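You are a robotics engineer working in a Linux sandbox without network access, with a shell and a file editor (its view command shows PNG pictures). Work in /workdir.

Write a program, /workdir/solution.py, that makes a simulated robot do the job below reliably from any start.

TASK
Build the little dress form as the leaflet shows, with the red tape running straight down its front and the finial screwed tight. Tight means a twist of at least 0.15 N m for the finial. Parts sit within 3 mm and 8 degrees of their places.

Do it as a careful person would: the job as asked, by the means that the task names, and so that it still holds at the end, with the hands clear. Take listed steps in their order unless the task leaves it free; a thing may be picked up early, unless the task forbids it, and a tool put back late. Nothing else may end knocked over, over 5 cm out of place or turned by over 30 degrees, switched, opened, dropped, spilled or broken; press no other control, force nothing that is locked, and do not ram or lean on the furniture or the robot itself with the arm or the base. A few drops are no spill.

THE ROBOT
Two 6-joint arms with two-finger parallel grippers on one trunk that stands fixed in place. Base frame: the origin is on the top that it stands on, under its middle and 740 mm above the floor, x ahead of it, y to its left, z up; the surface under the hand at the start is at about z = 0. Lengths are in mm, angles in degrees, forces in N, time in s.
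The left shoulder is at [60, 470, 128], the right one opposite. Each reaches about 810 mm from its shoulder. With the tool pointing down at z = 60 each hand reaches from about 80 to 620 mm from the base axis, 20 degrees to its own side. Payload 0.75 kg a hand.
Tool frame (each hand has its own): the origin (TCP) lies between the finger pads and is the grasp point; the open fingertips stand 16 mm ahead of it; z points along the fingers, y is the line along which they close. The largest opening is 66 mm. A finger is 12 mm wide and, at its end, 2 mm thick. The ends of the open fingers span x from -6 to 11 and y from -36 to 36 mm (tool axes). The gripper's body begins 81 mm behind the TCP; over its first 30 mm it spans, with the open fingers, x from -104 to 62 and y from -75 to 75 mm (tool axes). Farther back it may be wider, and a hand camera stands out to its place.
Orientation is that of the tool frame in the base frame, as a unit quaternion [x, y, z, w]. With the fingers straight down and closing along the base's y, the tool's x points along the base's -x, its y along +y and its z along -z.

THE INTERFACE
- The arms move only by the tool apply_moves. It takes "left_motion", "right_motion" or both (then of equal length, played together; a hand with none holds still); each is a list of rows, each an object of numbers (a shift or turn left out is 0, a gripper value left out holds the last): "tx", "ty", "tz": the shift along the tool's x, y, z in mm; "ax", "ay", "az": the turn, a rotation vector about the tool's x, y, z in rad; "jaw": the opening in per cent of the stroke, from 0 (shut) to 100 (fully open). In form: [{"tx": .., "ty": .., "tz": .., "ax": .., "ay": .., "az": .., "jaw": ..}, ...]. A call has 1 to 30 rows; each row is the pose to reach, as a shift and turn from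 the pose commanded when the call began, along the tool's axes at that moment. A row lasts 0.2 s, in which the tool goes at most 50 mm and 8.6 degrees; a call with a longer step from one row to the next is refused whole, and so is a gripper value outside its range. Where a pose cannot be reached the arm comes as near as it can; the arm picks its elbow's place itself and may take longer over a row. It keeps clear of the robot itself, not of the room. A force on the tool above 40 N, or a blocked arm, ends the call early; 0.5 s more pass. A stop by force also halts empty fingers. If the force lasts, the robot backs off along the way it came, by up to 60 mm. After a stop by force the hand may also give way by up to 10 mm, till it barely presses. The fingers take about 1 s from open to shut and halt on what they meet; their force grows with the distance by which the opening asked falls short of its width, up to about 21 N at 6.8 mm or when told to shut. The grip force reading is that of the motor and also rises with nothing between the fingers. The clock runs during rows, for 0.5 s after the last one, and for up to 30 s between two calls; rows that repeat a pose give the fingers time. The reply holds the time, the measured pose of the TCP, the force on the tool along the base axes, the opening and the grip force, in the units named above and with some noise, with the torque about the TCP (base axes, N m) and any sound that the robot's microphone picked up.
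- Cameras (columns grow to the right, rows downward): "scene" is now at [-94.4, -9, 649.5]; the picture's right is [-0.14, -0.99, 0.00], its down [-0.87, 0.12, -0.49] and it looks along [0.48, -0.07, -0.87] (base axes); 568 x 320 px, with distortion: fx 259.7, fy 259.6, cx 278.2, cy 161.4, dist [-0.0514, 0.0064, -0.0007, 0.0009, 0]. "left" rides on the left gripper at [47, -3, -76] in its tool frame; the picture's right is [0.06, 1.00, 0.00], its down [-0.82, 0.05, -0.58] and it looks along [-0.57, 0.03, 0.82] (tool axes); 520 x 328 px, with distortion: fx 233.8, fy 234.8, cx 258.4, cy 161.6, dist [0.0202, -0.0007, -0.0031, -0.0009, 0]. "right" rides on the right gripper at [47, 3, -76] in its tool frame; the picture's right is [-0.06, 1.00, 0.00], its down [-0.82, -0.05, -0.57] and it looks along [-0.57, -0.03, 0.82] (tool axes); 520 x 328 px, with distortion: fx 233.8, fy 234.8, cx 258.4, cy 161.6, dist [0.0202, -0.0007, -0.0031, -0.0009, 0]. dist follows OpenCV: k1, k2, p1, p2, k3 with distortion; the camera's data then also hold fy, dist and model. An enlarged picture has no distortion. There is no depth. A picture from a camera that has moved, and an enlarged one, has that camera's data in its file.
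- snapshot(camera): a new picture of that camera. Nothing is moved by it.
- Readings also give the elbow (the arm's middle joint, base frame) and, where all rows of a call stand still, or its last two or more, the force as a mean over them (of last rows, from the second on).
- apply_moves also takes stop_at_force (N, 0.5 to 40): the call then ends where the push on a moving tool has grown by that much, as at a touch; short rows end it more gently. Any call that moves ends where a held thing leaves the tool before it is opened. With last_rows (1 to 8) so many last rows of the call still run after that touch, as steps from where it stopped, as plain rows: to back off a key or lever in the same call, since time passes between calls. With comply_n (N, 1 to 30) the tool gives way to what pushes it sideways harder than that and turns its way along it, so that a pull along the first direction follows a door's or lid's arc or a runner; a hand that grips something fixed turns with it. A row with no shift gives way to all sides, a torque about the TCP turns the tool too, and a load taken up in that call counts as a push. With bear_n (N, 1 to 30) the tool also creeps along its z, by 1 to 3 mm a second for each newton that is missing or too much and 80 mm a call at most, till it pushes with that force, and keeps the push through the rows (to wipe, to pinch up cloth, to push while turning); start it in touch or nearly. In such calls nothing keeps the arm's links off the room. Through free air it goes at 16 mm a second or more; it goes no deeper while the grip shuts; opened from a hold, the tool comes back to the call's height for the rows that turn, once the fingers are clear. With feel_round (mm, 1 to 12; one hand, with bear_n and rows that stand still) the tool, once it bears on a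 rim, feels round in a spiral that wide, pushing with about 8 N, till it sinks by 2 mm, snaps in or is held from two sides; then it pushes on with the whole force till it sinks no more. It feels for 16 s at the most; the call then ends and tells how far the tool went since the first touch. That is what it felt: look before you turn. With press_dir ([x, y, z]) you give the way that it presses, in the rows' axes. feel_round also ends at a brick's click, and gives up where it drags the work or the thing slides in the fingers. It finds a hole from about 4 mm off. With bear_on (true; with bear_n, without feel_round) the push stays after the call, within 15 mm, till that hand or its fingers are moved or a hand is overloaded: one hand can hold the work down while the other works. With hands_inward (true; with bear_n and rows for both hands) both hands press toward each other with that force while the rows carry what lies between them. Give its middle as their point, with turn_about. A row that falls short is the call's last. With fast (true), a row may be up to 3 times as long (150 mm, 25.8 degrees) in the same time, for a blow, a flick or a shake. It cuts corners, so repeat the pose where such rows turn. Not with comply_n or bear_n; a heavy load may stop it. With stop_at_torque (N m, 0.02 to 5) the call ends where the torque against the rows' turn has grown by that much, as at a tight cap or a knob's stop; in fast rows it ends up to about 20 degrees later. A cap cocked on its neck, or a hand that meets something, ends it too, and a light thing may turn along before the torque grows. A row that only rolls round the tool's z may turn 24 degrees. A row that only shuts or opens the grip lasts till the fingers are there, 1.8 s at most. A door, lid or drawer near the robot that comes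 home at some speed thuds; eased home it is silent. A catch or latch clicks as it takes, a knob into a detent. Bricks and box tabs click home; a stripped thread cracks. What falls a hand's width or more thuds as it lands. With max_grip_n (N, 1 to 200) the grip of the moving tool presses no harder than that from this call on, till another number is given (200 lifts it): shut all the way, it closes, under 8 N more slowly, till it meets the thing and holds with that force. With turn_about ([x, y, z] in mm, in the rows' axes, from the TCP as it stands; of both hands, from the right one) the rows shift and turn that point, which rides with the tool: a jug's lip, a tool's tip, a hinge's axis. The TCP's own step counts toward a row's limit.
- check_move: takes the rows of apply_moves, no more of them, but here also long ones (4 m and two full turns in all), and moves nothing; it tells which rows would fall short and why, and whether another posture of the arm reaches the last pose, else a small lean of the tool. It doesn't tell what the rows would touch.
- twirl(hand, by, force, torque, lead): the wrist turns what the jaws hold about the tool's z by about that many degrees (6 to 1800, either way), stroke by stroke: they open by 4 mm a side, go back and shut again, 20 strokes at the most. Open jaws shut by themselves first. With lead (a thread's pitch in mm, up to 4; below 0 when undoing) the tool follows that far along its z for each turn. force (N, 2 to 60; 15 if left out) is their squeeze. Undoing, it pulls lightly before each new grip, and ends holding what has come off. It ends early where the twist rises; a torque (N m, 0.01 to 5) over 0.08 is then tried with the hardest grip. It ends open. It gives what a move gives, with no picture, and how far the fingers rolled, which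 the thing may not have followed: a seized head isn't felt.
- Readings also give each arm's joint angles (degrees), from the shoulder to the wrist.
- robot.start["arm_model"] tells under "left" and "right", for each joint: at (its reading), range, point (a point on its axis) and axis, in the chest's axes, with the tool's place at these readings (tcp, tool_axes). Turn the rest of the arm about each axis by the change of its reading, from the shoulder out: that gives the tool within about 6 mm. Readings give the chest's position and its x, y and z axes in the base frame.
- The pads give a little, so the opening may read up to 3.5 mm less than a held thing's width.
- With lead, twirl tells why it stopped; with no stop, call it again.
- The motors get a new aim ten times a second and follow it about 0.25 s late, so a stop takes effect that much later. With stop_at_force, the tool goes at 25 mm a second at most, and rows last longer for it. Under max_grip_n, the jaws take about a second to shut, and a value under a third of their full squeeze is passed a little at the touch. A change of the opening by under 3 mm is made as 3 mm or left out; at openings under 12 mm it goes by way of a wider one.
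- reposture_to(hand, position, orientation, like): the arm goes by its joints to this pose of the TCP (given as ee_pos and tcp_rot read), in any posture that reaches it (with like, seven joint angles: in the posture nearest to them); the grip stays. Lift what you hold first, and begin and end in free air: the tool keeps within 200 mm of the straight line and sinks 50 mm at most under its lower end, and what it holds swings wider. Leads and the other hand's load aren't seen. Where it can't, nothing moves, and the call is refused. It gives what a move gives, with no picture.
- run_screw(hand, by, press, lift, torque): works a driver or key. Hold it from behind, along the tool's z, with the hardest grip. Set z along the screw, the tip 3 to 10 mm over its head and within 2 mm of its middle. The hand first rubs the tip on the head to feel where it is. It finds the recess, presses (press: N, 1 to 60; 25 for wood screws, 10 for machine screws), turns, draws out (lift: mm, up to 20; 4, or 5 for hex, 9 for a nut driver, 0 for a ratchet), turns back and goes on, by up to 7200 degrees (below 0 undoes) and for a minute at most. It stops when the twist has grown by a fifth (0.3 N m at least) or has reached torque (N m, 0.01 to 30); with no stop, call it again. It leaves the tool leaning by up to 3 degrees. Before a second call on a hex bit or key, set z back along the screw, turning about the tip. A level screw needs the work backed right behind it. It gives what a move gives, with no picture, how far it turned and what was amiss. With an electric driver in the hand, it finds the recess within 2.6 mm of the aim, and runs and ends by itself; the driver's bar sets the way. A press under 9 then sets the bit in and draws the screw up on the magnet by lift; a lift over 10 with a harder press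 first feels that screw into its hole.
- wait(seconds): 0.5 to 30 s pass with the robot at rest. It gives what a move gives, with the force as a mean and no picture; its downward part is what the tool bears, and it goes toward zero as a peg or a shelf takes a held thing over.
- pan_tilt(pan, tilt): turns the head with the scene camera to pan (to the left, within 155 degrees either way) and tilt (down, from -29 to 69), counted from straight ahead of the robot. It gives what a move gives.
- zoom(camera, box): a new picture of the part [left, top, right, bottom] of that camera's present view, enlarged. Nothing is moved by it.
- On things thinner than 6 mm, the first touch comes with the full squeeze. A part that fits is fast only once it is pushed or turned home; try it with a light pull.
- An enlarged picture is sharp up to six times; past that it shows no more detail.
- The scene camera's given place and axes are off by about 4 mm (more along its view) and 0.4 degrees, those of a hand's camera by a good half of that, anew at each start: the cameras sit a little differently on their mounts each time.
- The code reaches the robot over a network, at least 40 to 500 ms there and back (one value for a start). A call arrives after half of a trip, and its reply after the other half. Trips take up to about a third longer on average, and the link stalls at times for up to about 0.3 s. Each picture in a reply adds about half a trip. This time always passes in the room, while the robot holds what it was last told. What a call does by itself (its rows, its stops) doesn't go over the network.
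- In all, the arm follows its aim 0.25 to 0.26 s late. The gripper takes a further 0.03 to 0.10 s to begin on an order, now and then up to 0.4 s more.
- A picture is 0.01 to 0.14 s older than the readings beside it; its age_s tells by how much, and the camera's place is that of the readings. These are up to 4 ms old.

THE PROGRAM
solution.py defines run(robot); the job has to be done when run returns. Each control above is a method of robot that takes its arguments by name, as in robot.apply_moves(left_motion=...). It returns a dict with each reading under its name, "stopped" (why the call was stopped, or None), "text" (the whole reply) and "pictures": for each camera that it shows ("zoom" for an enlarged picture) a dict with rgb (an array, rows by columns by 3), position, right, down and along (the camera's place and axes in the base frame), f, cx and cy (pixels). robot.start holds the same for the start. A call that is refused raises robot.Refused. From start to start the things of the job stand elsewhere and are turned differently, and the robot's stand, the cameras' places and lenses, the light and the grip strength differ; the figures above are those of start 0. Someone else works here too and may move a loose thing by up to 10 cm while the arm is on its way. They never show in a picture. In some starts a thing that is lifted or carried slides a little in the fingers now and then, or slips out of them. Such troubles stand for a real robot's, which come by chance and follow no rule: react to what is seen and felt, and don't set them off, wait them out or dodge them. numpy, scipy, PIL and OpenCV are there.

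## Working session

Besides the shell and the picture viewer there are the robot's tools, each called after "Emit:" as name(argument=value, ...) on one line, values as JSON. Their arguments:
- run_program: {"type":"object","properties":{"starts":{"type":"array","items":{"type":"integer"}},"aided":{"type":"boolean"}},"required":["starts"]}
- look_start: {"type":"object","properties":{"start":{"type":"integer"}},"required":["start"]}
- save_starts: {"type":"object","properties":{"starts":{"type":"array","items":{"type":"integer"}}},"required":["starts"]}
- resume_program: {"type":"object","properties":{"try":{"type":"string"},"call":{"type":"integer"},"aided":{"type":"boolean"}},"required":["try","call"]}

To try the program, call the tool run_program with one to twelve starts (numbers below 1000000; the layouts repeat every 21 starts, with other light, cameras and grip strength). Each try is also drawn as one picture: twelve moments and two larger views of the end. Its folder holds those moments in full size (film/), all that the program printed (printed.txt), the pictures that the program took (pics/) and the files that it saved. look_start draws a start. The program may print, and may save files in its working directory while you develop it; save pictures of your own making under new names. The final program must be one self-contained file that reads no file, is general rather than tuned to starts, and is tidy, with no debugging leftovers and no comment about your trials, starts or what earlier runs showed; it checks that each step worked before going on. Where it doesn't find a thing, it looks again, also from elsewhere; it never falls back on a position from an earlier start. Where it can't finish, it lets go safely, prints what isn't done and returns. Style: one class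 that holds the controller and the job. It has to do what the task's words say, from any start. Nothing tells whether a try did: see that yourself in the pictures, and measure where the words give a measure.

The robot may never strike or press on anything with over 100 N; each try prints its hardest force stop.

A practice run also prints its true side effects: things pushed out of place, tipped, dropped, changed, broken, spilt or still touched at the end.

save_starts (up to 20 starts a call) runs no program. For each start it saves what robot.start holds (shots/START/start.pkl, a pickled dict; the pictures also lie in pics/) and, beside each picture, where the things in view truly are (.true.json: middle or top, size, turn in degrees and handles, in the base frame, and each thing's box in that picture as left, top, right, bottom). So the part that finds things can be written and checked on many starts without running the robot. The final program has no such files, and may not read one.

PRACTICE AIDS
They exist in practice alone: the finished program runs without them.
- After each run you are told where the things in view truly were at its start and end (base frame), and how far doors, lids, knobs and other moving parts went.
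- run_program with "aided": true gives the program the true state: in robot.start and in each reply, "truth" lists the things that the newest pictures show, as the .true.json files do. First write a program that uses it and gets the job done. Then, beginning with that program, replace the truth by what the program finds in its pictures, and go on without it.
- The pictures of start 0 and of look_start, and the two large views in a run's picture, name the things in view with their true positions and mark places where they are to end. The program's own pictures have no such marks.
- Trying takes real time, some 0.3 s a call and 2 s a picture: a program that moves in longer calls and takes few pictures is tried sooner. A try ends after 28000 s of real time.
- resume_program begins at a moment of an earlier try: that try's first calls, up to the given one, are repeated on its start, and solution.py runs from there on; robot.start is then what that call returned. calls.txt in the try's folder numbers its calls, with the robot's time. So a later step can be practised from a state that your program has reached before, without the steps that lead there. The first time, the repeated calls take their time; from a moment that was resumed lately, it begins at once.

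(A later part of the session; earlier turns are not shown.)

```bash
cd /workdir/dev; cat src/f_job*; cat src/d_room*; cat dbg.py; cat mk.sh
```

```text
    def is_parked(self, hand):
        arm = self.arms[hand]
        return arm.parked is not None and abs(arm.q - arm.parked).max() < 3 * DEG

    def park(self, hand):
        arm = self.arms[hand]
        if not self.is_parked(hand):
            self.travel(hand, self.posture(hand, shift(260, arm.shoulder[1], 300) @ FINGERS_DOWN))
            arm.parked = arm.q

    def clear_view(self):
        """Takes the hands aside by a way that is free wherever the parts and the leaflet stand."""
        for hand, arm in self.arms.items():
            (x, y, z), side = self.tool(hand)[:3, 3], np.sign(arm.shoulder[1])
            self.glide(hand, shift(min(x, 290), side * max(side * y, 150), max(z, 230)) @ FINGERS_DOWN, 30)
        for hand in HANDS:
            self.park(hand)

    def viewpoints(self, hand, point, distances, slants, azimuths=(-np.pi, np.pi)):
        """Postures from which the hand's camera sees the point, the nearest first."""
        draw, arm = self.random.uniform, self.arms[hand]
        found = [self.posture(hand, self.eye_pose(hand, point, draw(*distances), draw(*azimuths),
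                                                  draw(*slants) * DEG)) for _ in range(80)]
        found = np.array([q for q in found if within_limits(q, 4 * DEG)]).reshape(-1, 6)
        room = self.room(hand, found, self.things(), load=self.load_of(hand))
        found = found[room > (25 if arm.calibrated else 50)]
        return found[np.argsort(norm((found - arm.q) * [2, 2, 2, 2, 2, 1], axis=1))]

    def hover(self, point, distances, slants, azimuths=(-np.pi, np.pi)):
        """Brings the camera of a free hand to see a point; gives that hand, or None."""
        for hand in sorted(HANDS, key=lambda hand: norm(self.arms[hand].shoulder - point)):
            choice = self.viewpoints(hand, point, distances, slants, azimuths)
            if len(choice) and not self.arms[hand].load:
                self.park(other_hand(hand))
                self.travel(hand, choice[0])
                return hand

    # -------------------------------------------------------------- finding things
    def missing(self):
        return [name for name in PARTS if name not in self.stored]

    def unstack(self, name):
        """No longer counts a part, nor those above it, as built in."""
        if name in self.stack:
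            del self.stack[self.stack.index(name):]
            self.snug = self.straight = False
            self.torques = []

    def forget(self, name):
        self.last_seen = self.middle(name)
        self.unstack(name)
        self.tape.pop(name, None)
        del self.stored[name]

    def find_front(self):
        """The form is to face the way that the leaflet faces."""
        for pan, tilt in ((0, 50), (0, 68), (45, 55), (-45, 55), (110, 68), (-110, 68), (150, 68), (-150, 68)):
            view = self.aim_head(pan, tilt)
            leaflet = find_leaflet(view, self.camera("scene"), materials(view))
            if leaflet is not None:
                self.furniture += leaflet_prisms(leaflet)
                self.front = -leaflet[:3, 1]
                return
        raise Setback("the leaflet was not found")

    def known_pixels(self, view):
        """Where the known parts show in a view; of the foot only the tenon counts, as a part may lie on it."""
        mask = np.zeros(view.size[::-1], bool)
        for name in self.stored:
            T = inv(self.camera(view.camera)) @ self.place(name)
            if T[2, 3] > 80:
                mask |= grown(silhouette(view, SOLIDS[name][name == "foot":], T), 2 * view.f / T[2, 3])
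        return mask

    def adopt(self, view, name, T):
        """Takes in a part newly seen at pose T; a low one that touches no other rests on the table."""
        balls, eye = part_balls(name), self.camera(view.camera)
        others = [found for other in self.stored for found in part_prisms(other, self.place(other))]
        alone = not others or gaps(np.c_[carry(T, balls[:, :3]), balls[:, 3] - 2], others).min() > 0
        self.assume(name, T, 0)
        self.rebase(name, lambda x: self.camera(view.camera, x) @ inv(eye) @ T, (view.camera,))
        self.loosen(SLOTS[name], spread(8, 8, 6, 4))
        if not self.measure(view, name):
            self.forget(name)
        elif alone and T[2, 2] > np.cos(6 * DEG) and abs(T[2, 3]) < 8:
            self.learn(lambda x: self.place(name, x)[2, [0, 1, 3]], (name,), np.diag([0.002, 0.002, 0.1]) ** 2)
        elif alone and lowest(name, T) < 10:
            self.learn(lambda x: np.array([lowest(name, self.place(name, x))]), (name,), np.eye(1))

    def inspect(self, camera, point):
        """An enlarged picture of a place with the camera's pose and what the pixels show; None if out of view."""
        box = self.box(camera, point, 150)
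        if box:
            view = self.take(camera, box)
            self.furnish(view)
            return view, self.camera(camera), materials(view)

    def vacant(self, point):
        return all(norm(self.middle(name) - point) > 16 for name in self.stored)

    def overlaps(self, name, T):
        """Whether a part at pose T would reach into one that is known."""
        return any(inside(SOLIDS[other][0], carry(inv(self.place(other)) @ T, SOLIDS[name][0].points), 3).mean() > 0.04
                   for other in self.stored)

    def identify(self, camera, point):
        """Looks closely at a place, and takes in the missing part that lies there, if any."""
        def likeliest(ways, *rivals):
            found = [fit_on_table(*sight, name, point, ways(name), known) for name in self.missing()]
            return max([*rivals, *found], key=lambda guess: guess.score)

        sight, few = self.inspect(camera, point), len(self.missing()) <= 3
        if not sight:
            return
        known = self.known_pixels(sight[0])
        best = likeliest(lambda name: RESTING[name][:1])
        if few or best.score < 0.65:
            best = likeliest(lambda name: RESTING[name][1:], best)
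        if few and 0.25 < best.score < 0.75:
            best = likeliest(leaning_poses, best)
        if best.score > 0.58 and not self.overlaps(best.name, best.pose):
            self.adopt(best.view, best.name, best.pose)

    def seek_on_stack(self, camera):
        """Looks for the parts that come next on the stack; where one is found, those under it must be seated."""
        self.count_stack()
        found = []
        for name in PARTS[len(self.stack):] if self.stack else ():
            sight = name not in self.stored and self.inspect(camera, carry(self.seat(name), middle_of(name)))
            if not sight:
                break
            found.append(fit_on_seat(*sight, name, self.seat(name), self.known_pixels(sight[0])))
            self.rebase(name, lambda x: self.seat(name, x), (BEARER[name],))
            self.loosen(SLOTS[name], SEATED)
        if found:
            best = max(found, key=lambda guess: guess.score)
            for guess in found:
                if best.score < 0.6 or PARTS.index(guess.name) >= PARTS.index(best.name):
                    del self.stored[guess.name]
            if best.score >= 0.6:
                self.adopt(best.view, best.name, best.pose)
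                self.count_stack()

    def lookouts(self, hands_first):
        """Brings a camera to one place after the other, and names it each time."""
        head = [(0, 68), (0, 50), (40, 62), (-40, 62), (100, 68), (-100, 68)]
        spots = [(x, y, 0) for x in (200, 40, 340) for y in (0, 170, -170, 340, -340)]
        for pan, tilt in [] if hands_first else head:
            self.aim_head(pan, tilt)
            yield "scene"
        for spot in sorted(spots, key=lambda spot: norm(spot - self.last_seen)):
            hand = self.hover(np.array(spot), (270, 330), (5, 30))
            if hand:
                yield hand

    def survey(self, hands_first=False):
        """Finds the parts whose places are not known."""
        lookouts = self.lookouts(hands_first)
        while self.missing():
            camera = next(lookouts, None)
            if camera is None:
                raise Setback("not found: " + ", ".join(self.missing()))
            self.seek_on_stack(camera)
            view = self.take(camera)
            points = blobs(view, self.camera(camera), materials(view), self.known_pixels(view))
            for point in points[:2 * len(self.missing()) + (4 if "foot" in self.stored else 16)]:
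                if self.missing() and self.vacant(point):
                    self.identify(camera, point)
        self.count_stack()

    def review(self):
        """Checks from the head that the loose parts and the top of the stack are where they were."""
        def look(name, doubt):
            return self.track(self.close_up(self.middle(name), 150 if name == "foot" else 110), name, doubt)

        if self.stack[1:]:
            look("foot", spread(3, 0.1, 0.05, 0.1))
            self.expect_stack()
            self.seek_on_stack("scene")
        loose = [name for name in self.stored if name not in self.stack and not self.holder(name)]
        for name in loose + self.stack[::-1]:
            found = look(name, spread(1.5, 1, 1.5, 3))
            if found is False:
                for gone in self.pile()[self.pile().index(name):] if name in self.stack else [name]:
                    self.forget(gone)
            elif found and name in self.stack:
                if self.sits(name):
                    return
                self.unstack(name)

    def calibrate(self, hand):
        """Looks at the foot and its neighbours from many sides, which shows the arm's errors."""
        arm = self.arms[hand]
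        self.park(other_hand(hand))
        for _ in range(12):
            foot = self.place("foot")[:3, 3]
            spot = foot + (len(arm.used) % 2) * 0.35 * (arm.shoulder - foot) * [1, 1, 0]
            choice = self.viewpoints(hand, spot, (200, 320), (5, 50))
            if not len(choice):
                continue
            apart = [norm((choice - q) * [2, 2, 2, 2, 2, 1], axis=1) for q in arm.used]
            self.travel(hand, choice[np.min(apart, axis=0).argmax() if apart else 0])
            view = self.take(hand)
            near = sorted(self.stored, key=lambda name: (name != "foot", -SOLIDS[name][0].high[0]))
            if any([self.measure(view, name) for name in near]):
                arm.used.append(arm.q)
                arm.calibrated = len(arm.used) >= 3
            if len(arm.used) >= 7:
                return
        raise Setback(f"the {hand} hand's camera does not make out the parts")

    def keep_in_sight(self, hand, name):
        """Measures a part from a hand; where the hand sees that it is gone, it counts as missing."""
        found = self.track(self.take(hand), name, LOOSE)
        if found is False:
            self.forget(name)
            raise Setback(f"the {name} is not where it was")
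        return found

    def find_tape(self, name):
        """Looks at a section from its front or back until it is clear where the tape is."""
        for attempt in range(6):
            if name in self.tape:
                return
            azimuth = heading(self.place(name)) + (0.5 + attempt) * np.pi
            hand = self.hover(self.middle(name), (150, 260), (35, 65), (azimuth - 0.7, azimuth + 0.7))
            if hand:
                self.keep_in_sight(hand, name)
        if name not in self.tape:
            raise Setback(f"the tape of the {name} was not seen")
# ------------------------------------------------------------------ room for the arm
# The arm is a set of balls (x, y, z, radius) on its links; obstacles are upright prisms with
# rounded corners (pose of the middle, half sizes of the flat core, corner radius, half height).
UPPER_BALLS = np.array([(0, 0, 130, 36), (0, 0, 200, 36), (10, 0, 270, 42), (60, 0, 300, 45)], float)
FORE_BALLS = np.array([(0, 0, 60, 36), (0, 0, 115, 34), (0, 0, 170, 38), (0, 0, 220, 50),
                       (0, 0, 260, 50), (0, 0, 300, 44)], float)
HAND_BALLS = np.array([(0, 0, -158, 40), (0, 0, -118, 36), (0, 28, -93, 31), (0, -28, -93, 31),
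                       (0, 55, -93, 31), (0, -55, -93, 31), (-48, 0, -115, 26), (-80, 0, -112, 34),
                       (47, 0, -86, 18)], float)
FINGER_BALLS = np.array([(3, 1, 11, 6), (3, 2, 2, 8), (3, 4, -10, 11), (3, 7, -28, 16),
                         (3, 12, -54, 23)], float)
TIP = np.array([2.9, 0, 16.5])
PAD = TIP - (0, 0, 4)
REACH_OF_ROOM = 660
HEAD_AXIS = -160
BODY_BALLS = len(UPPER_BALLS) + len(FORE_BALLS) + len(HAND_BALLS)


def prism(T, core, radius, half_height):
    return Record(into=inv(T), size=np.array([*core, radius, half_height], float))


def pillar(x, y, radius, height):
    return prism(shift(x, y, height / 2), (0, 0), radius, height / 2)


def part_prisms(name, T):
    found = []
    for solid in SOLIDS[name]:
        a, b, h = (solid.high - solid.low) / 2
        found.append(prism(T @ shift(*(solid.high + solid.low) / 2), (a - min(a, b), 0), b, h))
    return found


def part_balls(name):
    """Balls that fill a carried part, in its own frame."""
    a, b, _ = SOLIDS[name][0].high
    radius = min(b, BODY_HEIGHT[name] / 2, 12)
    around = np.linspace(0, 2 * np.pi, 8, endpoint=False)
    return np.array([((a - radius) * np.cos(t), (b - radius) * np.sin(t), z, radius + 2)
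                     for t in around for z in {radius, BODY_HEIGHT[name] - radius}])


def stand_prisms(shoulders):
    """The head's post and the arms' pedestals."""
    found = [pillar(0, 0, 52, 45), pillar(0, 0, 35, 100),
             prism(shift(-80, 0, 370) @ turn(1, -16.5 * DEG), (0, 0), 20, 300)]
    for x, y, _ in shoulders:
        found += [pillar(x, y, 112, 12), pillar(x, y, 105, 88),
                  prism(shift(x - 130, y, 40), (60, 35), 25, 40)]
    return found


def leaflet_prisms(T):
    sheet = T @ turn(0, -LEAFLET_LEAN) @ shift(z=LEAFLET_LENGTH / 2)
    half = LEAFLET_WIDTH / 2
    return [prism(sheet, (half, 0), 8, LEAFLET_LENGTH / 2), prism(T @ shift(0, 150, 130), (half, 40), 8, 130),
            prism(T @ shift(0, 90, 50), (half, 35), 8, 50)]


def gaps(balls, prisms):
    """Distance of each ball from the nearest prism."""
    into, size = np.array([p.into for p in prisms]), np.array([p.size for p in prisms])
    local = abs(np.einsum("pij,...j->...pi", into[:, :3, :3], balls[..., :3]) + into[:, :3, 3])
    side = norm(np.maximum(local[..., :2] - size[:, :2], 0), axis=-1) - size[:, 2]
    top = local[..., 2] - size[:, 3]
    distance = np.hypot(np.maximum(side, 0), np.maximum(top, 0)) + np.minimum(np.maximum(side, top), 0)
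    return distance.min(-1) - balls[..., 3]


def hand_height(tool):
    """The gap between the table and the gripper's body or camera."""
    return (carry(tool, HAND_BALLS[:, :3])[:, 2] - HAND_BALLS[:, 3]).min()


def tool_turn(azimuth, lean):
    """Fingers down, the camera looking toward the azimuth, then leaning that way."""
    return turn(2, azimuth) @ turn(1, -lean) @ FINGERS_DOWN


def upright(T):
    return T[2, 2] > np.cos(20 * DEG)


def top_grips(name, leans):
    """Tool poses in a part's frame that take it from its top: by the tenon or rod, a small part by its body."""
    for azimuth in range(0, 360, 90 if name in TENONED else 15):
        crosswise = name in TENONED and azimuth % 180 > 0
        width = 20 if crosswise else 2 * SOLIDS[name][name not in ROUND].high[1]
        for lean in leans:
            flat = max(abs(lean) - 50, 0) / 8
            tool = (shift(z=GRIP_HEIGHT[name] + 4.7 * abs(np.sin(lean * DEG)) + flat)
                    @ tool_turn(azimuth * DEG, lean * DEG) @ shift(*(0, 0, flat) - TIP))
            yield Record(tool=tool, width=width, cost=abs(lean) / 10 + 2 * crosswise,
                         kind=(azimuth * (name not in ROUND), lean))


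def body_grips(name):
    """Tool poses that take a part across its body, from any side."""
    azimuths = range(0, 360, 15 if name in ROUND + ("column",) else 180)
    for height, azimuth, lean, depth in product(BODY_GRIPS[name], azimuths, range(-180, 180, 10), (2, 7)):
        tool = shift(z=height) @ tool_turn(azimuth * DEG, lean * DEG) @ shift(*(0, 0, depth) - TIP)
        yield Record(tool=tool, width=2 * SOLIDS[name][0].high[1], cost=abs(lean) / 10 - depth / 7, kind=None)


def end_grips(name):
    """Tool poses that take a lying part by its two end faces, which serves only to move it to a better spot."""
    for side, azimuth, lean in product((-90, 90), (0, 180), range(-40, 41, 10)):
        tool = (shift(z=BODY_HEIGHT[name] / 2) @ turn(0, side * DEG) @ shift(z=SOLIDS[name][1].high[1] + 4)
                @ tool_turn(azimuth * DEG, lean * DEG) @ shift(*-TIP))
        yield Record(tool=tool, width=BODY_HEIGHT[name], cost=22 + abs(lean) / 10, kind=None)


def grips(name, standing):
    if standing:
        return [*top_grips(name, range(-30, 31, 10))]
    if name in ROUND:
        return [*body_grips(name)]
    return [*top_grips(name, range(-80, 81, 10)), *body_grips(name), *end_grips(name)]




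import pickle, time, signal, traceback
np.set_printoptions(precision=2, suppress=True, linewidth=200, legacy='1.25')
TRUE_NAME={'foot':'iron foot','column':'turned column','hem':'hem plate','hip':'hip section','waist':'waist section','bust':'bust section','shoulder':'shoulder section','neck':'neck piece','cap':'neck cap','finial':'finial'}
OY={'hip':-1.75,'bust':2.8,'shoulder':1.0,'waist':-0.3}
FULL_HEIGHT={name: max(o.high[2] for o in SOLIDS[name]) for name in PARTS}
def deg6(s): return np.r_[s[:3],s[3:]/DEG].round(1)
LAST=Record(fit=None,scores=[]); plain_fit=fit_part; plain_like=likeness
def fit_part(view,name,*a):
    f=plain_fit(view,name,*a)
    if f and getattr(view,'measuring',0):
        LAST.fit=Record(name=name,pose=f.pose,share=f.share,count=f.count,surprise=np.inf,at=f.edges.at,solids=[(o,T) for o,_,T in view.solids],balls=view.balls); view.fits.append(LAST.fit)
    return f
def likeness(view,stuff,name,fit,known):
    r=plain_like(view,stuff,name,fit,known); LAST.scores.append((r,name,(view.cam0@fit.pose)[2,2] if hasattr(view,'cam0') else 0)); return r
class Debug(DressFormBuilder):
    def __init__(s,robot,state=None):
        s.moves=[]; s.states={}; s.pending=[]; s.truth={}; s.views=[]; s.logf=open('log.txt','w'); s.t0=time.time()
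        class Tap:
            def __getattr__(_,k):
                a=getattr(robot,k)
                if not callable(a) or isinstance(a,type): return a
                def f(**kw):
                    try: r=a(**kw)
                    except robot.Refused as e: s.ncall+=1; s.say('REFUSED',k,str(e)[:150],[f.name for f in traceback.extract_stack()[-6:-1]]); raise
                    for t in r.get('truth') or []: s.truth[t['name']]=t
                    s.ncall+=1; s.text=r.get('text')
                    if r.get('heard'): s.say('SOUND',r['heard'])
                    if r.get('stopped') and 'torque' not in r['stopped'] or k=='apply_moves' and 'short' in r['text']: s.say('STOP',r['stopped'] or [l for l in r['text'].split('\n') if 'short' in l])
                    return r
                return f
        s.ncall=0
        for t in robot.start.get('truth') or []: s.truth[t['name']]=t
        def made(e,*a): Exception.__init__(e,*a); s.say('SETBACK',*a,[f.name for f in traceback.extract_stack()[-5:-1]])
        Setback.__init__=made
        if state: s.__dict__.update(state); s.robot=Tap()
        else: super().__init__(Tap())
    def save(s):
        s.states[s.ncall]=pickle.dumps({k:v for k,v in s.__dict__.items() if not callable(v) and k not in ('robot','moves','states','pending','views','logf','t0','lenses','reply')}|{'reply':{k:v for k,v in s.reply.items() if k!='pictures'},'lenses':{c:dict(l,rgb=np.zeros(l['rgb'].shape[:2]+(0,))) for c,l in s.lenses.items()}})
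    def send(s,hand,commands,jaw=None,**o):
        a=s.arms[hand]; m=Record(call=s.ncall+1,hand=hand,c0=a.command.copy(),q0=a.q.copy(),rows=np.array(commands),jaw=jaw,load=a.load,who=[f.name for f in traceback.extract_stack()[-5:-1]])
        try: return super().send(hand,commands,jaw,**o)
        finally: m.q=a.q.copy(); m.opening=a.opening; m.force=s.reply[hand+'_force']; m.moment=s.reply[hand+'_moment']; s.moves.append(m)
    def measure(s,view,name):
        view.measuring=getattr(view,'measuring',0)+1
        try: return super().measure(view,name)
        finally: view.measuring-=1
    def learn(s,m,names,noise,limit=np.inf):
        r=super().learn(m,names,noise,limit)
        if limit<99: LAST.fit.surprise=r
        return r
    def track(s,view,name,doubt):
        A=s.grip_pose(name); n=len(view.fits); r=super().track(view,name,doubt)
        if len(view.fits)>n+1 and view.fits[n].surprise>=30: s.say('TRACK',name,view.camera,r,deg6(between(A,s.grip_pose(name))) if r else '','v%d'%view.n)
        return r
    def read_tape(s,view,name):
        a=s.tape.get(name); h=heading(s.place(name)); super().read_tape(view,name)
        if s.tape.get(name)!=a: s.say('tape',name,s.tape[name],'FLIP'*int(abs(wrap(heading(s.place(name))-h))>1))
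    def say(s,*a): s.pending+=[('[%d]'%s.ncall,)+a]
    def out(s,*a): print(*a,file=s.logf,flush=True)
    def take(s,camera,box=None):
        v=super().take(camera,box); v.fits=[]; v.n=len(s.views); v.call=s.ncall; v.tag=getattr(s,'tag','')
        v.cam0=s.camera(camera); v.q={h:s.arms[h].q.copy() for h in HANDS}
        s.views.append(v); s.pending.append(v); s.flush(10); return v
    def flush(s,keep=-1):
        while s.pending and sum(not isinstance(a,tuple) for a in s.pending)>keep:
            a=s.pending.pop(0); s.out(*a) if isinstance(a,tuple) else s.flush1(a)
    def flush1(s,v):
        im=cv2.resize(v.rgb[:,:,::-1],None,fx=2,fy=2,interpolation=cv2.INTER_CUBIC)
        for f in v.fits:
            for p in f.at: cv2.circle(im,tuple(int(x) for x in (p+.5)*32-8),16,(255,0,255) if f.surprise<30 else (0,0,255),-1,cv2.LINE_AA,4)
        cv2.putText(im,'%d %s %s'%(v.n,v.camera,v.tag),(5,20),0,0.7,(0,255,255),2)
        cv2.imwrite('v%03d.jpg'%v.n,im,[cv2.IMWRITE_JPEG_QUALITY,80])
        s.out('   [%d] v'%v.call,v.n,v.camera,v.tag,' '.join('%s:%.2f/%d/%.0f'%(f.name,f.share,f.count,f.surprise) for f in v.fits))
        v.jpg=cv2.imencode('.jpg',v.rgb,[cv2.IMWRITE_JPEG_QUALITY,95,cv2.IMWRITE_JPEG_SAMPLING_FACTOR,cv2.IMWRITE_JPEG_SAMPLING_FACTOR_444])[1]
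        del v.image,v.edge_maps,v.solids,v.rgb
    def dump(s):
        s.say('time',round(time.time()-s.t0)); s.flush(); pickle.dump(s.views,open('views.pkl','wb')); s.save(); pickle.dump(s.states,open('states.pkl','wb')); pickle.dump(s.moves,open('moves.pkl','wb'))
    def told(s,name):
        t=s.truth.get(TRUE_NAME[name],{}); return t.get('centre'),t.get('yaw'),t.get('tilt')
    def est(s,name):
        T=s.place(name); return np.r_[(T@shift(0,-OY.get(name,0),FULL_HEIGHT[name]/2))[:3,3],heading(T)/DEG,np.arccos(min(1,T[2,2]))/DEG].round(1)
    def scores(s):
        r=' '.join('%s:%.2f/%.1f'%(n,c,z) for c,n,z in sorted(LAST.scores,reverse=True)[:4]); LAST.scores.clear(); return r
    def identify(s,camera,point):
        n=len(s.views); super().identify(camera,point)
        if len(s.views)>n: s.say('identify v%d'%n,point[:2].round(),s.scores())
    def seek_on_stack(s,camera):
        n=len(s.views); super().seek_on_stack(camera)
        if len(s.views)>n: s.say('seek v%d'%n,s.scores())
    def adopt(s,view,name,T):
        super().adopt(view,name,T); s.say('adopt',name,s.est(name) if name in s.stored else None,s.told(name))
    def step(s):
        s.save(); return super().step()
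    def advance(s):
        s.tag=PARTS[len(s.stack)]; s.save(); return super().advance()
    def pick(s,name,o):
        s.say('grip',name,o.hand,round(o.cost,1),o.opening,round(np.degrees(np.arccos(-o.grip[2,2]))),'q',(s.posture(o.hand,s.place(name)@o.grip)/DEG).round())
        super().pick(name,o); s.say('held',deg6(between(inv(o.grip),s.grip_pose(name))),s.arms[o.hand].opening)
    def accepts(s,h,T,spare):
        r=super().accepts(h,T,spare)
        if not r: s.say('CHECK',spare,s.text.split('(',1)[-1][:60])
        return r
    def put_down(s,h,onward):
        n=s.arms[h].load; s.say('PUT',n,onward); super().put_down(h,onward); s.say('put',n in s.stored and s.est(n),s.told(n))
    def dip(s,name,hand,attempt):
        r=super().dip(name,hand,attempt); s.say('dip',name,attempt,r,deg6(s.off_seat(name)),s.reply[hand+'_force']); return r
    def confirm_seated(s,name,hand):
        try: super().confirm_seated(name,hand)
        finally: name in s.stored and s.say('set',name in s.stack,deg6(s.off_seat(name)),s.est(name),s.told(name))
    def calibrate(s,h):
        s.tag='cal'; return super().calibrate(h)
    def tell(s):
        return (' '.join('%s'%(s.told(n)[1],) for n in PARTS[:7]),s.told('shoulder')[0],s.told('finial')) if s.truth else ''
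    def pinch(s,p,az):
        super().pinch(p,az); s.felt=[]; s.say('pinch',s.arms[p.hand].opening,s.reply[p.hand+'_grasp_force'],s.top,s.tell())
    def watch_top(s,*a,**k):
        super().watch_top(*a,**k); s.top=np.r_[(s.seat('finial')-s.place('foot'))[:2,3],s.off_seat('finial')[2],s.twist_of('shoulder')/DEG].round(1)
    def run_down(s,p):
        super().run_down(p)
        if s.snug: s.say('snug',round((s.azimuth(p)-p.middle)/DEG),s.off_seat('finial')[2].round(1))
    def twist_felt(s,h):
        r=super().twist_felt(h); s.felt.append(r); return r
    def wrench(s,p):
        s.save(); super().wrench(p); s.say('wrench',np.array(s.felt),s.arms[p.hand].opening)
    def straighten(s,p):
        super().straighten(p); s.say('straight',s.top,s.tell())
    def stroke_plan(s):
        p=super().stroke_plan(); s.say('plan',p.hand,round(p.lean/DEG),round(p.middle/DEG),round(p.span/DEG)); return p
    def tighten(s):
        s.tag='screw'; s.save(); return super().tighten()
    def recover(s,**a):
        s.tag='recover'; s.save(); return super().recover(**a)
    def build(s):
        super().build()
        s.say('END',s.faults(),np.array(s.torques),len(s.stack)==10 and np.array([s.twist_of(n)/DEG for n in PARTS[1:7]]+[s.off_seat('finial')[2]]).round(1),s.tell())
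STATE=None; LIMIT=7000
def too_long(*a): raise TimeoutError('real time limit')
def run(robot):
    signal.signal(signal.SIGALRM,too_long); signal.alarm(LIMIT)
    s=Debug(robot,STATE and pickle.loads(STATE))
    try: work(s)
    except Exception:
        s.say(traceback.format_exc()); print(traceback.format_exc()[-200:])
    finally: signal.alarm(0); s.dump()
#!/bin/bash
cd /workdir/dev; cat src/[a-y]_*.py "$@" > ../solution.py; python3 -m py_compile ../solution.py && rm -rf ../__pycache__
```

```bash
cd /workdir/dev; cat src/e_core*; cat src/b_shapes*
```

```text
# ------------------------------------------------------------------ the job
# The filter's state. An arm: joint offsets, pedestal pose, camera mount, passing error of the
# tool. The scene camera: mount, passing error. A part: its step from a stored pose.
SLOTS = {"left": np.arange(24), "right": np.arange(24, 48), "scene": np.arange(48, 60)}
SLOTS.update({name: np.arange(6) + 60 + 6 * k for k, name in enumerate(PARTS)})
PASSING = {"left": spread(0.7, 0.7, 0.2, 0.2), "right": spread(0.7, 0.7, 0.2, 0.2),
           "scene": spread(0.3, 0.3, 0.06, 0.06)}
STIRRED = np.array([0.04, 0.12, 0.15, 0.12, 0.12, 0.12]) * DEG
ROW_KEYS = ("tx", "ty", "tz", "ax", "ay", "az")
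SIGHT = 18 * DEG
LOOSE, SEATED = spread(3, 3, 5, 5), spread(0.45, 0.1, 0.1, 1.8)


def other_hand(hand):
    return HANDS[hand == "left"]


class Setback(Exception):
    """A step did not work out."""


class DressFormBuilder:
    def __init__(self, robot):
        self.robot = robot
        start = robot.start
        chest = pose(np.array(start["chest axes"]).T, start["chest position"])
        self.arms = {}
        self.x = np.zeros(60 + 6 * len(PARTS))
        self.P = np.zeros((len(self.x), len(self.x)))
        for hand in HANDS:
            shoulder = carry(chest, np.array(start["arm_model"][hand]["point"][1]))
            self.arms[hand] = Record(shoulder=shoulder, q=None, parked=None, load=None, width=0.0,
                                     calibrated=False, used=[])
            offsets = np.diag(np.square(np.array([1.2, 0.7, 0.7, 3.5, 3.5, 3.5]) * DEG))
            for k, block in enumerate((offsets, spread(7, 5, 0.5, 0.5), spread(1.8, 1.8, 0.3, 0.3),
                                       PASSING[hand])):
                self.loosen(SLOTS[hand][6 * k:6 * k + 6], block)
        self.loosen(SLOTS["scene"][:6], spread(3.5, 6, 0.35, 0.35))
        self.loosen(SLOTS["scene"][6:], PASSING["scene"])
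        self.read(start)
        for hand, arm in self.arms.items():
            arm.mount = inv(forward(arm.shoulder, arm.q)) @ camera_pose(start["pictures"][hand])
            arm.command = arm.q - droop(arm.q)
        self.head = camera_pose(start["pictures"]["scene"])
        self.lenses = start["pictures"]
        self.stored = {}
        self.stack = []
        self.tape = {}
        self.front = None
        self.failed_grips = []
        self.last_seen = np.zeros(3)
        self.taken_upright = True
        self.snug = self.straight = False
        self.torques = []
        self.furniture = stand_prisms([arm.shoulder for arm in self.arms.values()])
        self.random = np.random.default_rng(0)

    # -------------------------------------------------------------- what is believed
    def read(self, reply):
        self.reply = reply
        for hand, arm in self.arms.items():
            T = pose(quaternion_matrix(reply[hand + "_tcp_rot"]), reply[hand + "_ee_pos"])
            q = backward(arm.shoulder, T)
            if arm.q is not None and abs(q - arm.q).max() > 0.1 * DEG:
                self.forget_passing(hand, np.exp(-norm(q - arm.q) / (60 * DEG)))
            arm.q, arm.opening = q, reply[hand + "_opening"]
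        return reply

    def loosen(self, slots, covariance):
        self.P[np.ix_(slots, slots)] += covariance

    def forget_passing(self, name, kept):
        slots = SLOTS[name][-6:]
        self.x[slots] *= kept
        self.P[slots] *= kept
        self.P[:, slots] *= kept
        self.loosen(slots, (1 - kept ** 2) * PASSING[name])

    def pedestal(self, hand, x):
        return shift(*self.arms[hand].shoulder) @ nudge(x[SLOTS[hand][6:12]])

    def tool(self, hand, x=None, q=None):
        """The true pose of a tool, at its present joint readings or at others."""
        x = self.x if x is None else x
        q = (self.arms[hand].q if q is None else q) + x[SLOTS[hand][:6]]
        return self.pedestal(hand, x) @ forward(np.zeros(3), q) @ nudge(x[SLOTS[hand][18:]])

    def posture(self, hand, T):
        """The joint readings at which a tool truly has pose T."""
        errors = self.x[SLOTS[hand]]
        bare = inv(self.pedestal(hand, self.x)) @ T @ inv(nudge(errors[18:]))
        return backward(np.zeros(3), bare) - errors[:6]

    def camera(self, name, x=None):
        x = self.x if x is None else x
        if name == "scene":
            return self.head @ nudge(x[SLOTS[name][:6]] + x[SLOTS[name][6:]])
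        return self.tool(name, x) @ self.arms[name].mount @ nudge(x[SLOTS[name][12:18]])

    def holder(self, name):
        return next((hand for hand in HANDS if self.arms[hand].load == name), None)

    def grip_pose(self, name, x=None):
        """A part's pose in the tool that holds it, else in the base frame."""
        return self.stored[name] @ nudge((self.x if x is None else x)[SLOTS[name]])

    def place(self, name, x=None):
        T, hand = self.grip_pose(name, x), self.holder(name)
        return T if hand is None else self.tool(hand, x) @ T

    def slopes(self, function, x, names):
        """A function of the state and its derivatives by the errors of the named things."""
        names = set(names) | {self.holder(name) for name in names} - {None}
        value = function(x)
        J = np.zeros((len(value), len(x)))
        for i in np.concatenate([SLOTS[name] for name in names]):
            size = 0.1 if self.P[i, i] > 0.02 else 1e-3
            moved = x.copy()
            moved[i] += size
            J[:, i] = (function(moved) - value) / size
        return value, J

    def learn(self, misfit, names, noise, limit=np.inf):
        """Takes in a measurement whose misfit should be nil, unless it is too surprising."""
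        x = self.x
        for _ in range(4):
            value, J = self.slopes(misfit, x, names)
            news = -value - J @ (self.x - x)
            weight = inv(J @ self.P @ J.T + noise)
            gain = self.P @ J.T @ weight
            x, last = self.x + gain @ news, x
            if abs(x - last)[SLOTS[names[0]][3:6]].max() < 0.3 * DEG:
                break
        surprise = news @ weight @ news
        if surprise < limit:
            rest = np.eye(len(x)) - gain @ J
            self.P = rest @ self.P @ rest.T + gain @ noise @ gain.T + np.diag((0.02 * (x - self.x)) ** 2)
            self.x = x
        return surprise

    def assume(self, name, T, doubt):
        """Starts afresh with a part at pose T."""
        slots = SLOTS[name]
        self.stored[name] = T
        self.x[slots] = self.P[slots] = self.P[:, slots] = 0
        self.loosen(slots, doubt)

    def rebase(self, name, function, names):
        """Gives a part the pose that a function of the state yields, with its doubt carried over."""
        T = function(self.x)
        F = np.eye(len(self.x))
        F[SLOTS[name]] = self.slopes(lambda x: between(T, function(x)), self.x, names)[1]
        self.stored[name], self.x[SLOTS[name]], self.P = T, 0, F @ self.P @ F.T

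    # -------------------------------------------------------------- looking
    def finger_poses(self, hand):
        half = self.arms[hand].opening / 2
        return [self.tool(hand) @ shift(3, 0, 0) @ turn(2, side) @ shift(0, half, 0) for side in (0, np.pi)]

    def take(self, camera, box=None):
        if box is None:
            picture = self.robot.snapshot(camera=camera)["pictures"][camera]
        else:
            picture = self.robot.zoom(camera=camera, box=[int(round(b)) for b in box])["pictures"]["zoom"]
        if camera == "scene":
            self.head = camera_pose(picture)
            self.forget_passing("scene", 0.5)
        view = view_of(picture)
        view.camera = camera
        return view

    def furnish(self, view):
        """Enters in a view what may hide things from its camera."""
        into = inv(self.camera(view.camera))
        view.solids = [(name, solid, into @ self.place(name)) for name in self.stored for solid in SOLIDS[name]]
        view.solids += [(None, FINGER, into @ T) for hand in HANDS for T in self.finger_poses(hand)]
        balls = np.vstack([self.balls(hand, self.arms[hand].q)[:BODY_BALLS]
                           for hand in HANDS if hand != view.camera])
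        view.balls = np.c_[carry(into, balls[:, :3]), 0.9 * balls[:, 3]]

    def measure(self, view, name):
        """Fits a part in a view and learns from it: True if found, False if not, None if too little shows."""
        def relative(x):
            return inv(self.camera(view.camera, x)) @ self.place(name, x)

        expected, names = relative(self.x), (view.camera, name)
        at = pixels(view, expected[:3, 3])
        if expected[2, 3] < 30 or (abs(at - view.size / 2) > view.size).any():
            return None
        self.furnish(view)
        J = self.slopes(lambda x: between(expected, relative(x)), self.x, names)[1]
        fit = fit_part(view, name, expected, J @ self.P @ J.T)
        if fit is None or (fit.count < 15 and len(fit.edges.points) < 30):
            return None
        found = fit.share > 0.55 and self.learn(lambda x: between(fit.measured, relative(x)), names,
                                                fit.covariance + spread(0.08, 0.08, 0.1, 0.1), 30) < 30
        if found and name in TAPED and self.tape.get(name) != "seen":
            self.read_tape(view, name)
        return bool(found)

    def read_tape(self, view, name):
        """Notes where a section's tape is, seen or inferred from a plain side, and turns the belief to match."""
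        sides = tape_sides(view, materials(view), name, inv(self.camera(view.camera)) @ self.place(name))
        red = [share is not None and share > 0.6 for share in sides]
        plain = [share is not None and share < 0.1 and name not in self.tape for share in sides]
        if (red[0] or plain[1]) != (red[1] or plain[0]):
            self.tape[name] = "seen" if any(red) else "inferred"
            if red[1] or plain[0]:
                offset = 2 * np.mean(SOLIDS[name][0].rows[:, 3])
                self.rebase(name, lambda x: self.grip_pose(name, x) @ shift(y=offset) @ turn(2, np.pi), (name,))
                self.loosen(SLOTS[name], spread(1.5, 0.1, 0.1, 1.5))
                self.unstack(name)
                self.measure(view, name)

    def track(self, view, name, doubt):
        """Measures a part that may have shifted by about the doubt."""
        found = self.measure(view, name)
        if found is False:
            self.loosen(SLOTS[name], doubt)
            found = self.measure(view, name)
        return found

    def middle(self, name):
        return carry(self.place(name), middle_of(name))

    def box(self, camera, point, width):
        """The part of a camera's picture that shows so many mm round a point, or None."""
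        lens = self.lenses[camera]
        local = carry(inv(self.camera(camera)), np.array(point, float))
        flat = local[:2] / max(local[2], 1)
        k1, k2 = lens.get("dist", (0, 0))[:2]
        at = [lens["cx"], lens["cy"]] + lens["f"] * flat * (1 + k1 * flat @ flat + k2 * (flat @ flat) ** 2)
        size = np.array(lens["rgb"].shape[1::-1])
        half = size / size[1] * np.clip(lens["f"] * width / 2 / max(local[2], 1), size[1] / 12, size[1] / 2)
        if local[2] < 1 or (abs(at - size / 2) > size / 2 - half[1] / 2).any():
            return None
        at = np.clip(at, half, size - half)
        return [*(at - half), *(at + half)]

    def turn_head(self, point):
        away = np.array(point, float) - self.head[:3, 3]
        pan = np.arctan2(point[1], point[0] - HEAD_AXIS) / DEG
        tilt = np.arctan2(-away[2], np.hypot(away[0], away[1])) / DEG
        self.aim_head(pan, tilt)

    def aim_head(self, pan, tilt):
        """Turns the head and gives its view. What was learnt of its errors then holds less: the foot renews it."""
        before = self.head
        self.read(self.robot.pan_tilt(pan=float(np.clip(pan, -150, 150)), tilt=float(np.clip(tilt, 0, 68))))
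        view = self.take("scene")
        if "foot" in self.stored:
            swing = norm((self.head - before)[:3, :3]) / np.sqrt(2)
            self.loosen(SLOTS["scene"][:6], swing ** 2 * spread(4, 1.5, 0.1, 0.1))
            box = self.box("scene", self.middle("foot"), 150)
            if box:
                self.measure(self.take("scene", box), "foot")
        return view

    def close_up(self, point, width):
        """An enlarged picture from the head, which turns if it has to."""
        if self.box("scene", point, width) is None:
            self.turn_head(point)
        return self.take("scene", self.box("scene", point, width))

    # -------------------------------------------------------------- room and routes
    def balls(self, hand, q, opening=None, load=None):
        """The arm as balls in the base frame, for one or many postures; load is (part, grip pose)."""
        half = (self.arms[hand].opening if opening is None else opening) / 2
        finger = FINGER_BALLS + [0, half, 0, 0]
        on_tool = [HAND_BALLS, finger, finger * [1, -1, 1, 1]]
        if load:
            filling = part_balls(load[0])
            on_tool.append(np.c_[carry(load[1], filling[:, :3]), filling[:, 3]])
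        found = []
        frames = links(np.zeros(3), q + self.x[SLOTS[hand][:6]])
        for (axes, origin), balls in zip(frames, (UPPER_BALLS, FORE_BALLS, np.vstack(on_tool))):
            centres = np.einsum("...ij,bj->...bi", axes, balls[:, :3]) + origin[..., None, :]
            centres = carry(self.pedestal(hand, self.x), centres)
            found.append(np.concatenate([centres, balls[:, 3:] + 0 * centres[..., :1]], -1))
        return np.concatenate(found, -2)

    def things(self, but=()):
        """The furniture and the parts that are not in a hand."""
        names = [name for name in self.stored if name not in but and not self.holder(name)]
        return self.furniture + [found for name in names for found in part_prisms(name, self.place(name))]

    def obstacles(self, hand):
        other = other_hand(hand)
        balls = self.balls(other, self.arms[other].q, load=self.load_of(other))
        return self.things() + [prism(shift(*ball[:3]), (0, 0), ball[3] + 10, ball[3] + 10) for ball in balls[1::2]]

    def room(self, hand, q, prisms, opening=None, load=None, table=0.0):
        """The least gap round the arm in each posture; the table counts as so much lower."""
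        balls = self.balls(hand, q, opening, load)
        over_table = balls[..., 2] - balls[..., 3] + table
        from_walls = REACH_OF_ROOM - abs(balls[..., :2]).max(-1) - balls[..., 3]
        upper, gripper = balls[..., :len(UPPER_BALLS), None, :], balls[..., None, BODY_BALLS - len(HAND_BALLS):, :]
        folded = norm(upper[..., :3] - gripper[..., :3], axis=-1) - upper[..., 3] - gripper[..., 3]
        return np.minimum(np.min([gaps(balls, prisms), over_table, from_walls], axis=(0, -1)),
                          folded.min((-1, -2)) - 10)

    def load_of(self, hand):
        name = self.arms[hand].load
        return name and (name, self.grip_pose(name))

    def route(self, hand, goal, margin):
        """Postures that lead to the goal by straight runs of the joints, so far clear of everything; or None."""
        arm, prisms, load = self.arms[hand], self.obstacles(hand), self.load_of(hand)
        ends = np.array([arm.q, goal])
        end_room = np.minimum(self.room(hand, ends, prisms, load=load) - 1.5, margin)
        end_places = links(arm.shoulder, ends)[2][1]

        def free(a, b):
            run = np.linspace(a, b, int(abs(b - a).max() / (1.5 * DEG)) + 2)
            away = norm(links(arm.shoulder, run)[2][1][:, None] - end_places, axis=2)
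            needed = np.minimum(margin, (end_room + margin / 100 * away).min(1))
            return (self.room(hand, run, prisms, load=load) >= needed).all()

        if free(*ends):
            return [goal]
        nodes = list(ends)
        for q in ends:
            ways = [(0, 0, up) for up in (30, 70, 130, 200)] + list(self.random.normal((0, 0, 50), 50, (16, 3)))
            nodes += [self.posture(hand, shift(*way) @ self.tool(hand, q=q)) for way in ways]
        for _ in range(150):
            q = ends[0] + self.random.uniform(-0.2, 1.2, 6) * (ends[1] - ends[0])
            q = q + self.random.normal(0, 15 * DEG, 6) * [1, 1, 1, 0.3, 0, 2]
            q[4] = np.pi - q[1] - q[2] + self.random.uniform(-30, 10) * DEG
            nodes.append(q)
        nodes = np.array(nodes)
        usable = self.room(hand, nodes, prisms, load=load) >= margin
        nodes = nodes[(usable & [within_limits(q) for q in nodes]) | (np.arange(len(nodes)) < 2)]
        cost = norm((nodes[:, None] - nodes) * [1.5, 1.5, 1, 0.5, 0.5, 0.3], axis=2) + 0.1
        checked = set()
        for _ in range(400):
            length, parents = dijkstra(cost, indices=1, return_predecessors=True)
            if np.isinf(length[0]):
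                break
            path = [0]
            while path[-1] != 1:
                path.append(parents[path[-1]])
            for leg in zip(path, path[1:]):
                if leg not in checked and not free(nodes[leg[0]], nodes[leg[1]]):
                    cost[leg] = cost[leg[::-1]] = np.inf
                    break
                checked.add(leg)
            else:
                return list(nodes[path[1:]])

    def widest_route(self, hand, goal):
        """A route with as much room as can be had, and that room."""
        for margin in (20, 20, 11, 5) if self.arms[hand].calibrated else (45, 45):
            stops = self.route(hand, goal, margin)
            if stops:
                return stops, margin
        return [], 0

    # -------------------------------------------------------------- moving
    def rows(self, hand, commands):
        """Joint commands as rows, whose rotation vectors run on smoothly beyond half a turn."""
        arm, steps = self.arms[hand], [np.zeros(6)]
        for q in commands:
            step = between(forward(arm.shoulder, arm.command), forward(arm.shoulder, q))
            if norm(step[3:] - steps[-1][3:]) > np.pi:
                step[3:] *= 1 - 2 * np.pi / norm(step[3:])
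            steps.append(step)
        return [dict(zip(ROW_KEYS, step.tolist())) for step in steps[1:]]

    def accepts(self, hand, T, spare):
        """Whether a way leads to pose T and the robot, which keeps clear of itself, goes there with mm to spare."""
        poses = [T @ shift(z=-60), T @ shift(z=-30)]
        poses += [shift(*spin(2, k * np.pi / 3) @ (spare, 0, -spare / 2)) @ T for k in range(6)]
        run = [self.posture(hand, T) for T in poses]
        lead = np.linspace(self.arms[hand].q, run[0], 20)[1:-1]
        rows = self.rows(hand, [q - droop(q) for q in (*lead, *run)])
        self.park(other_hand(hand))
        verdict = self.robot.check_move(**{hand + "_motion": rows})["text"]
        short = [int(row) for row in re.findall(r"\d+", verdict.split("(")[0])]
        return max(short, default=0) <= len(lead) and bool(self.widest_route(hand, run[0])[0])

    def send(self, hand, commands, jaw=None, **options):
        """Plays joint commands as rows; True if they were ended by the torque that was to end them."""
        arm, rows = self.arms[hand], self.rows(hand, commands)
        if jaw is not None:
            rows = [dict(row, jaw=float(np.clip(jaw / 0.66, 0, 100))) for row in rows]
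        reply = self.read(self.robot.apply_moves(**{hand + "_motion": rows}, **options))
        arm.command = commands[-1]
        if reply["stopped"] or "short" in reply["text"]:
            arm.command = arm.q - 0.8 * droop(arm.q)
            if not (reply["stopped"] and "stop_at_torque" in options):
                raise Setback(f"the {hand} arm did not get through: {reply['stopped'] or 'it fell short'}")
        return bool(reply["stopped"])

    def pull(self, hand):
        """How far the command and gravity pull at each joint."""
        arm = self.arms[hand]
        return arm.command + droop(arm.q) - arm.q

    def revise_command(self, hand, moved):
        """Corrects the believed command, which no reading tells, by where the joints came to rest."""
        arm, pull = self.arms[hand], self.pull(hand)
        limit = play(arm.q)
        true = np.where(abs(moved) > STIRRED, np.sign(moved) * limit, np.clip(pull, -limit, limit))
        arm.command = arm.command + 0.4 * np.clip(true - pull, -0.8 * DEG, 0.8 * DEG)

    def run_joints(self, hand, run, pace, in_air=True, **options):
        """Follows close-set postures, the command leading each joint by its droop and play."""
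        arm, pull, commands = self.arms[hand], self.pull(hand), []
        last, moved = arm.q, np.zeros(6)
        if not within_limits(run[-1], -3 * DEG) or abs(np.diff(run, axis=0, prepend=[last])).max() > 20 * DEG:
            raise Setback("a pose is out of reach")
        for q in run:
            step = np.where(abs(q - last) > 0.04 * DEG, q - last, 0)
            last, moved = last + step, np.where(step * moved < 0, 0, moved) + step
            pull = np.where(moved, np.sign(moved) * play(q), pull)
            commands.append(q - droop(q) + pull)
        rows = paced(arm.shoulder, np.array([arm.command] + commands), pace)
        for first in range(0, len(rows), 30):
            if self.send(hand, rows[first:first + 30], **options):
                return True
        if in_air:
            self.revise_command(hand, np.where(abs(moved) > 0.3 * DEG, moved, 0))
        return False

    def travel(self, hand, goal):
        arm, (stops, margin) = self.arms[hand], self.widest_route(hand, goal)
        if not stops:
            raise Setback("there is no free way for the arm")
        for q in stops:
            self.run_joints(hand, np.linspace(arm.q, q, 60)[1:], 14 if margin < 20 else 30 if arm.load else 42)

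    def glide(self, hand, T, pace=8, in_air=True):
        """Moves the tool straight to pose T."""
        origin = self.tool(hand)
        step = between(origin, T)
        run = np.array([self.posture(hand, origin @ nudge(share * step)) for share in np.linspace(0, 1, 21)[1:]])
        if norm(step[3:]) > 60 * DEG:
            raise Setback("the hand would have to turn too far")
        self.run_joints(hand, run, pace, in_air)

    def sweep(self, hand, pose_at, start, end, in_air=False, **options):
        """Takes the tool through the poses for a range of angles; True if the torque ended that."""
        run = np.array([self.posture(hand, pose_at(angle)) for angle in np.linspace(start, end, 41)[1:]])
        return self.run_joints(hand, run, 42 if abs(end - start) > 1 else 15, in_air, **options)

    def trim(self, hand, point, goal, in_air=True):
        """Shifts the command so that a point of the tool comes nearest to the goal; gives what is left.

        Small turns are not carried out reliably, so there is none. The shift is chosen by its
        mean outcome under the joints' play and the scatter of the motors' aim.
        """
        arm, draw = self.arms[hand], self.random.normal
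        now, aim, limit = carry(self.tool(hand), point), forward(arm.shoulder, arm.command), play(arm.q)
        effect = np.array([carry(self.tool(hand, q=arm.q + 1e-3 * unit), point) - now for unit in np.eye(6)]) / 1e-3
        drive = np.array([backward(arm.shoulder, shift(*-0.5 * unit) @ aim) - arm.command for unit in np.eye(3)]) / -0.5
        pulls = self.pull(hand) + draw(0, 0.35, (60, 3)) @ drive + draw(0, 0.03 * DEG, (60, 6))
        pulls = np.vstack([pulls, 2 * self.pull(hand) - pulls])
        best = goal - now
        for width in (2, 0.7, 0.2):
            shifts = best + draw(0, width, (150, 3))
            pulled = pulls + (shifts @ drive)[:, None]
            miss = now + (pulled - np.clip(pulled, -limit, limit)) @ effect - goal
            best = shifts[np.square(miss * [1, 1, 0.4]).sum((1, 2)).argmin()]
        before = arm.q
        self.send(hand, [backward(arm.shoulder, shift(*share * best) @ aim) for share in (0.6, 1)])
        if in_air:
            self.revise_command(hand, arm.q - before)
        return carry(self.tool(hand), point) - goal

    def lower(self, hand, point, T, rises, clear, give=3.2):
        """Steps a point of the tool down the z axis of pose T until it lags by the give; returns its height.

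        Above the clear height it touches nothing.
        """
        for rise in rises:
            lag = self.trim(hand, point, (T @ shift(z=rise))[:3, 3], rise > clear)[2]
            if rise < clear and lag > give:
                break
        return rise + lag

    def relax(self, hand):
        """Takes the pull out of the joints, so that the arm stays put when it lets go."""
        q = self.arms[hand].q
        self.send(hand, [q - droop(q)])

    def set_jaws(self, hand, opening, **options):
        self.send(hand, [self.arms[hand].command] * 2, jaw=opening, **options)

    def eye_pose(self, hand, point, distance, azimuth, slant):
        """The tool pose whose camera sees the point ahead of the fingers, so far off the vertical."""
        sight = np.array([-np.sin(SIGHT), 0, np.cos(SIGHT)])
        spot = self.arms[hand].mount[:3, 3] + distance * sight
        return shift(*point) @ tool_turn(azimuth, slant - SIGHT) @ shift(*-spot)

# ------------------------------------------------------------------ the parts
# A profile lists rings from the bottom up: height, half length, half width, offset of the ring's
# middle along y, and the length over which its corner is rounded. The tape lies on the -y side.
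def turned(*rings):
    return [(z, r, r, 0, cut) for z, r, cut in rings], 2.0


def tenon(z):
    return [(z, 9.9, 6, 0, 0), (z + 11, 10, 6, 0, 1.5)], 11.0


PROFILES = {
    "foot": [turned((0.9, 61.7, 0.5), (9.3, 61.6, 0.8), (11.9, 57.5, 0.5), (15.5, 54.5, 0.8),
                    (18.7, 25.6, 0.5), (22, 24, 0.8)), tenon(22)],
    "column": [turned((0, 17, 0.7), (13.6, 17, 1.2), (16.9, 11.3, 0.9), (25.7, 13.5, 3.4), (39.1, 9.8, 0.5),
                      (42.6, 15.9, 0.6), (52, 15.9, 0.8)), tenon(52)],
    "hem": [([(0, 44, 29, 0, 2), (16, 44, 29, 0, 2)], 2.0), tenon(16)],
    "hip": [([(0, 41.4, 26.5, 1.1, 2), (9.6, 41.9, 27, 1.2, 5), (19.2, 42.1, 27.2, 1.4, 5),
              (28.8, 40.9, 26.7, 1.2, 5), (38.4, 38, 25.1, 0.9, 5), (48, 35.3, 23.3, 0.3, 0.7)], 2.3),
            tenon(48)],
    "waist": [([(0, 35.4, 23.4, 0.4, 1), (8, 32.7, 22.1, 0.2, 4), (16, 29.9, 20.8, -0.2, 4),
                (24, 28.6, 20.8, -0.4, 4), (32, 29.7, 20.9, -0.5, 4), (40, 31.9, 21.7, -0.7, 0.6)], 2.3),
              tenon(40)],
    "bust": [([(0, 31.8, 21.8, -0.6, 0.8), (7.6, 33.3, 23.1, -1.3, 4), (15.2, 34.4, 25.2, -2, 4),
               (22.8, 36, 25.7, -2.5, 4), (30.4, 37.2, 25.1, -1.7, 4), (38, 38.9, 23.6, -0.7, 0.8)], 2.3),
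             tenon(38)],
    "shoulder": [([(0, 38.7, 23.6, -0.8, 0.8), (6.2, 41.2, 22.8, -0.2, 4), (13.3, 44.6, 20.7, 0.1, 4),
                   (17.9, 44.9, 19.3, 0.3, 4), (19.7, 43.1, 18.7, 0.5, 4), (23.4, 38.1, 17.1, 0.6, 4),
                   (26.2, 31.9, 16.1, 0.6, 4), (29.1, 23.3, 15, 0.3, 4), (31, 15.7, 14.2, 0.2, 4)], 2.3),
                 turned((31, 2.7, 0), (66, 2.7, 0.7))],
    "neck": [turned((0, 13, 1.2), (18, 13, 0.6)), turned((18, 3.6, 0), (18.05, 3.6, 0))],
    "cap": [turned((0, 16, 2.7), (9, 16, 2)), turned((9, 3.7, 0), (9.05, 3.7, 0))],
    "finial": [turned((0, 9.9, 0.4), (3.2, 9.9, 0.4), (5, 13.35, 0.4), (17.9, 13.35, 0.5), (23.8, 8.1, 0.8),
                      (26.2, 2.7, 3), (29, 0.2, 0.1)), turned((-0.05, 3.6, 0), (0, 3.6, 0))],
}
FINGER_PROFILE = [(-68, 26, 16, 14, 0), (-39, 20.5, 10.5, 8.5, 0), (19.5, 7, 3, 1, 0)], 12.0
PARTS = tuple(PROFILES)
TAPED = ("hip", "waist", "bust", "shoulder")
ROUND = ("neck", "cap", "finial")
TENONED = ("column", "hem", "hip", "waist", "bust")
# The parts that are alike from both ends.
REVERSIBLE = ("neck", "cap")
# The part whose tenon or rod holds a part in line.
BEARER = {name: "shoulder" if name in ROUND else below for below, name in zip(PARTS, PARTS[1:])}
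# How high on a part the fingertips take it, and how far over its seat it meets the tenon or rod.
GRIP_HEIGHT = {"column": 53.3, "hem": 17.3, "hip": 49.3, "waist": 41.3, "bust": 39.3, "shoulder": 36,
               "neck": 3.5, "cap": 1.5, "finial": 5}
BODY_GRIPS = {"column": (47, 26), "hem": (8,), "hip": (18,), "waist": (6,), "bust": (20,), "shoulder": (8,),
              "neck": (9,), "cap": (4.5,), "finial": (11,)}
ENTRY = {"column": 9.5, "hem": 9.5, "hip": 9.5, "waist": 9.5, "bust": 9.5, "shoulder": 9.5,
         "neck": 35, "cap": 17, "finial": 8}
# The thread's length and pitch, the jaws' opening on the finial, and the turn that starts it on the thread.
THREAD, PITCH, FINIAL_GRIP, FIRST_STROKE = 6.0, 1.0, 25.3, 75 * DEG
# Torques on the finial in N m: what the task asks, what leaves a margin, and where turning ends.
TIGHT, ENOUGH, AMPLE = 0.15, 0.185, 0.22
# How far a tenon turns in its mortise either way, and the torque per radian of the form beyond that.
SLACK, STACK_STIFFNESS = 2.55 * DEG, 1.25
DARK = ("foot", "column", "hem", "cap", "finial")
LEAFLET_WIDTH, LEAFLET_LENGTH, LEAFLET_LEAN = 420, 297, 27 * DEG
```

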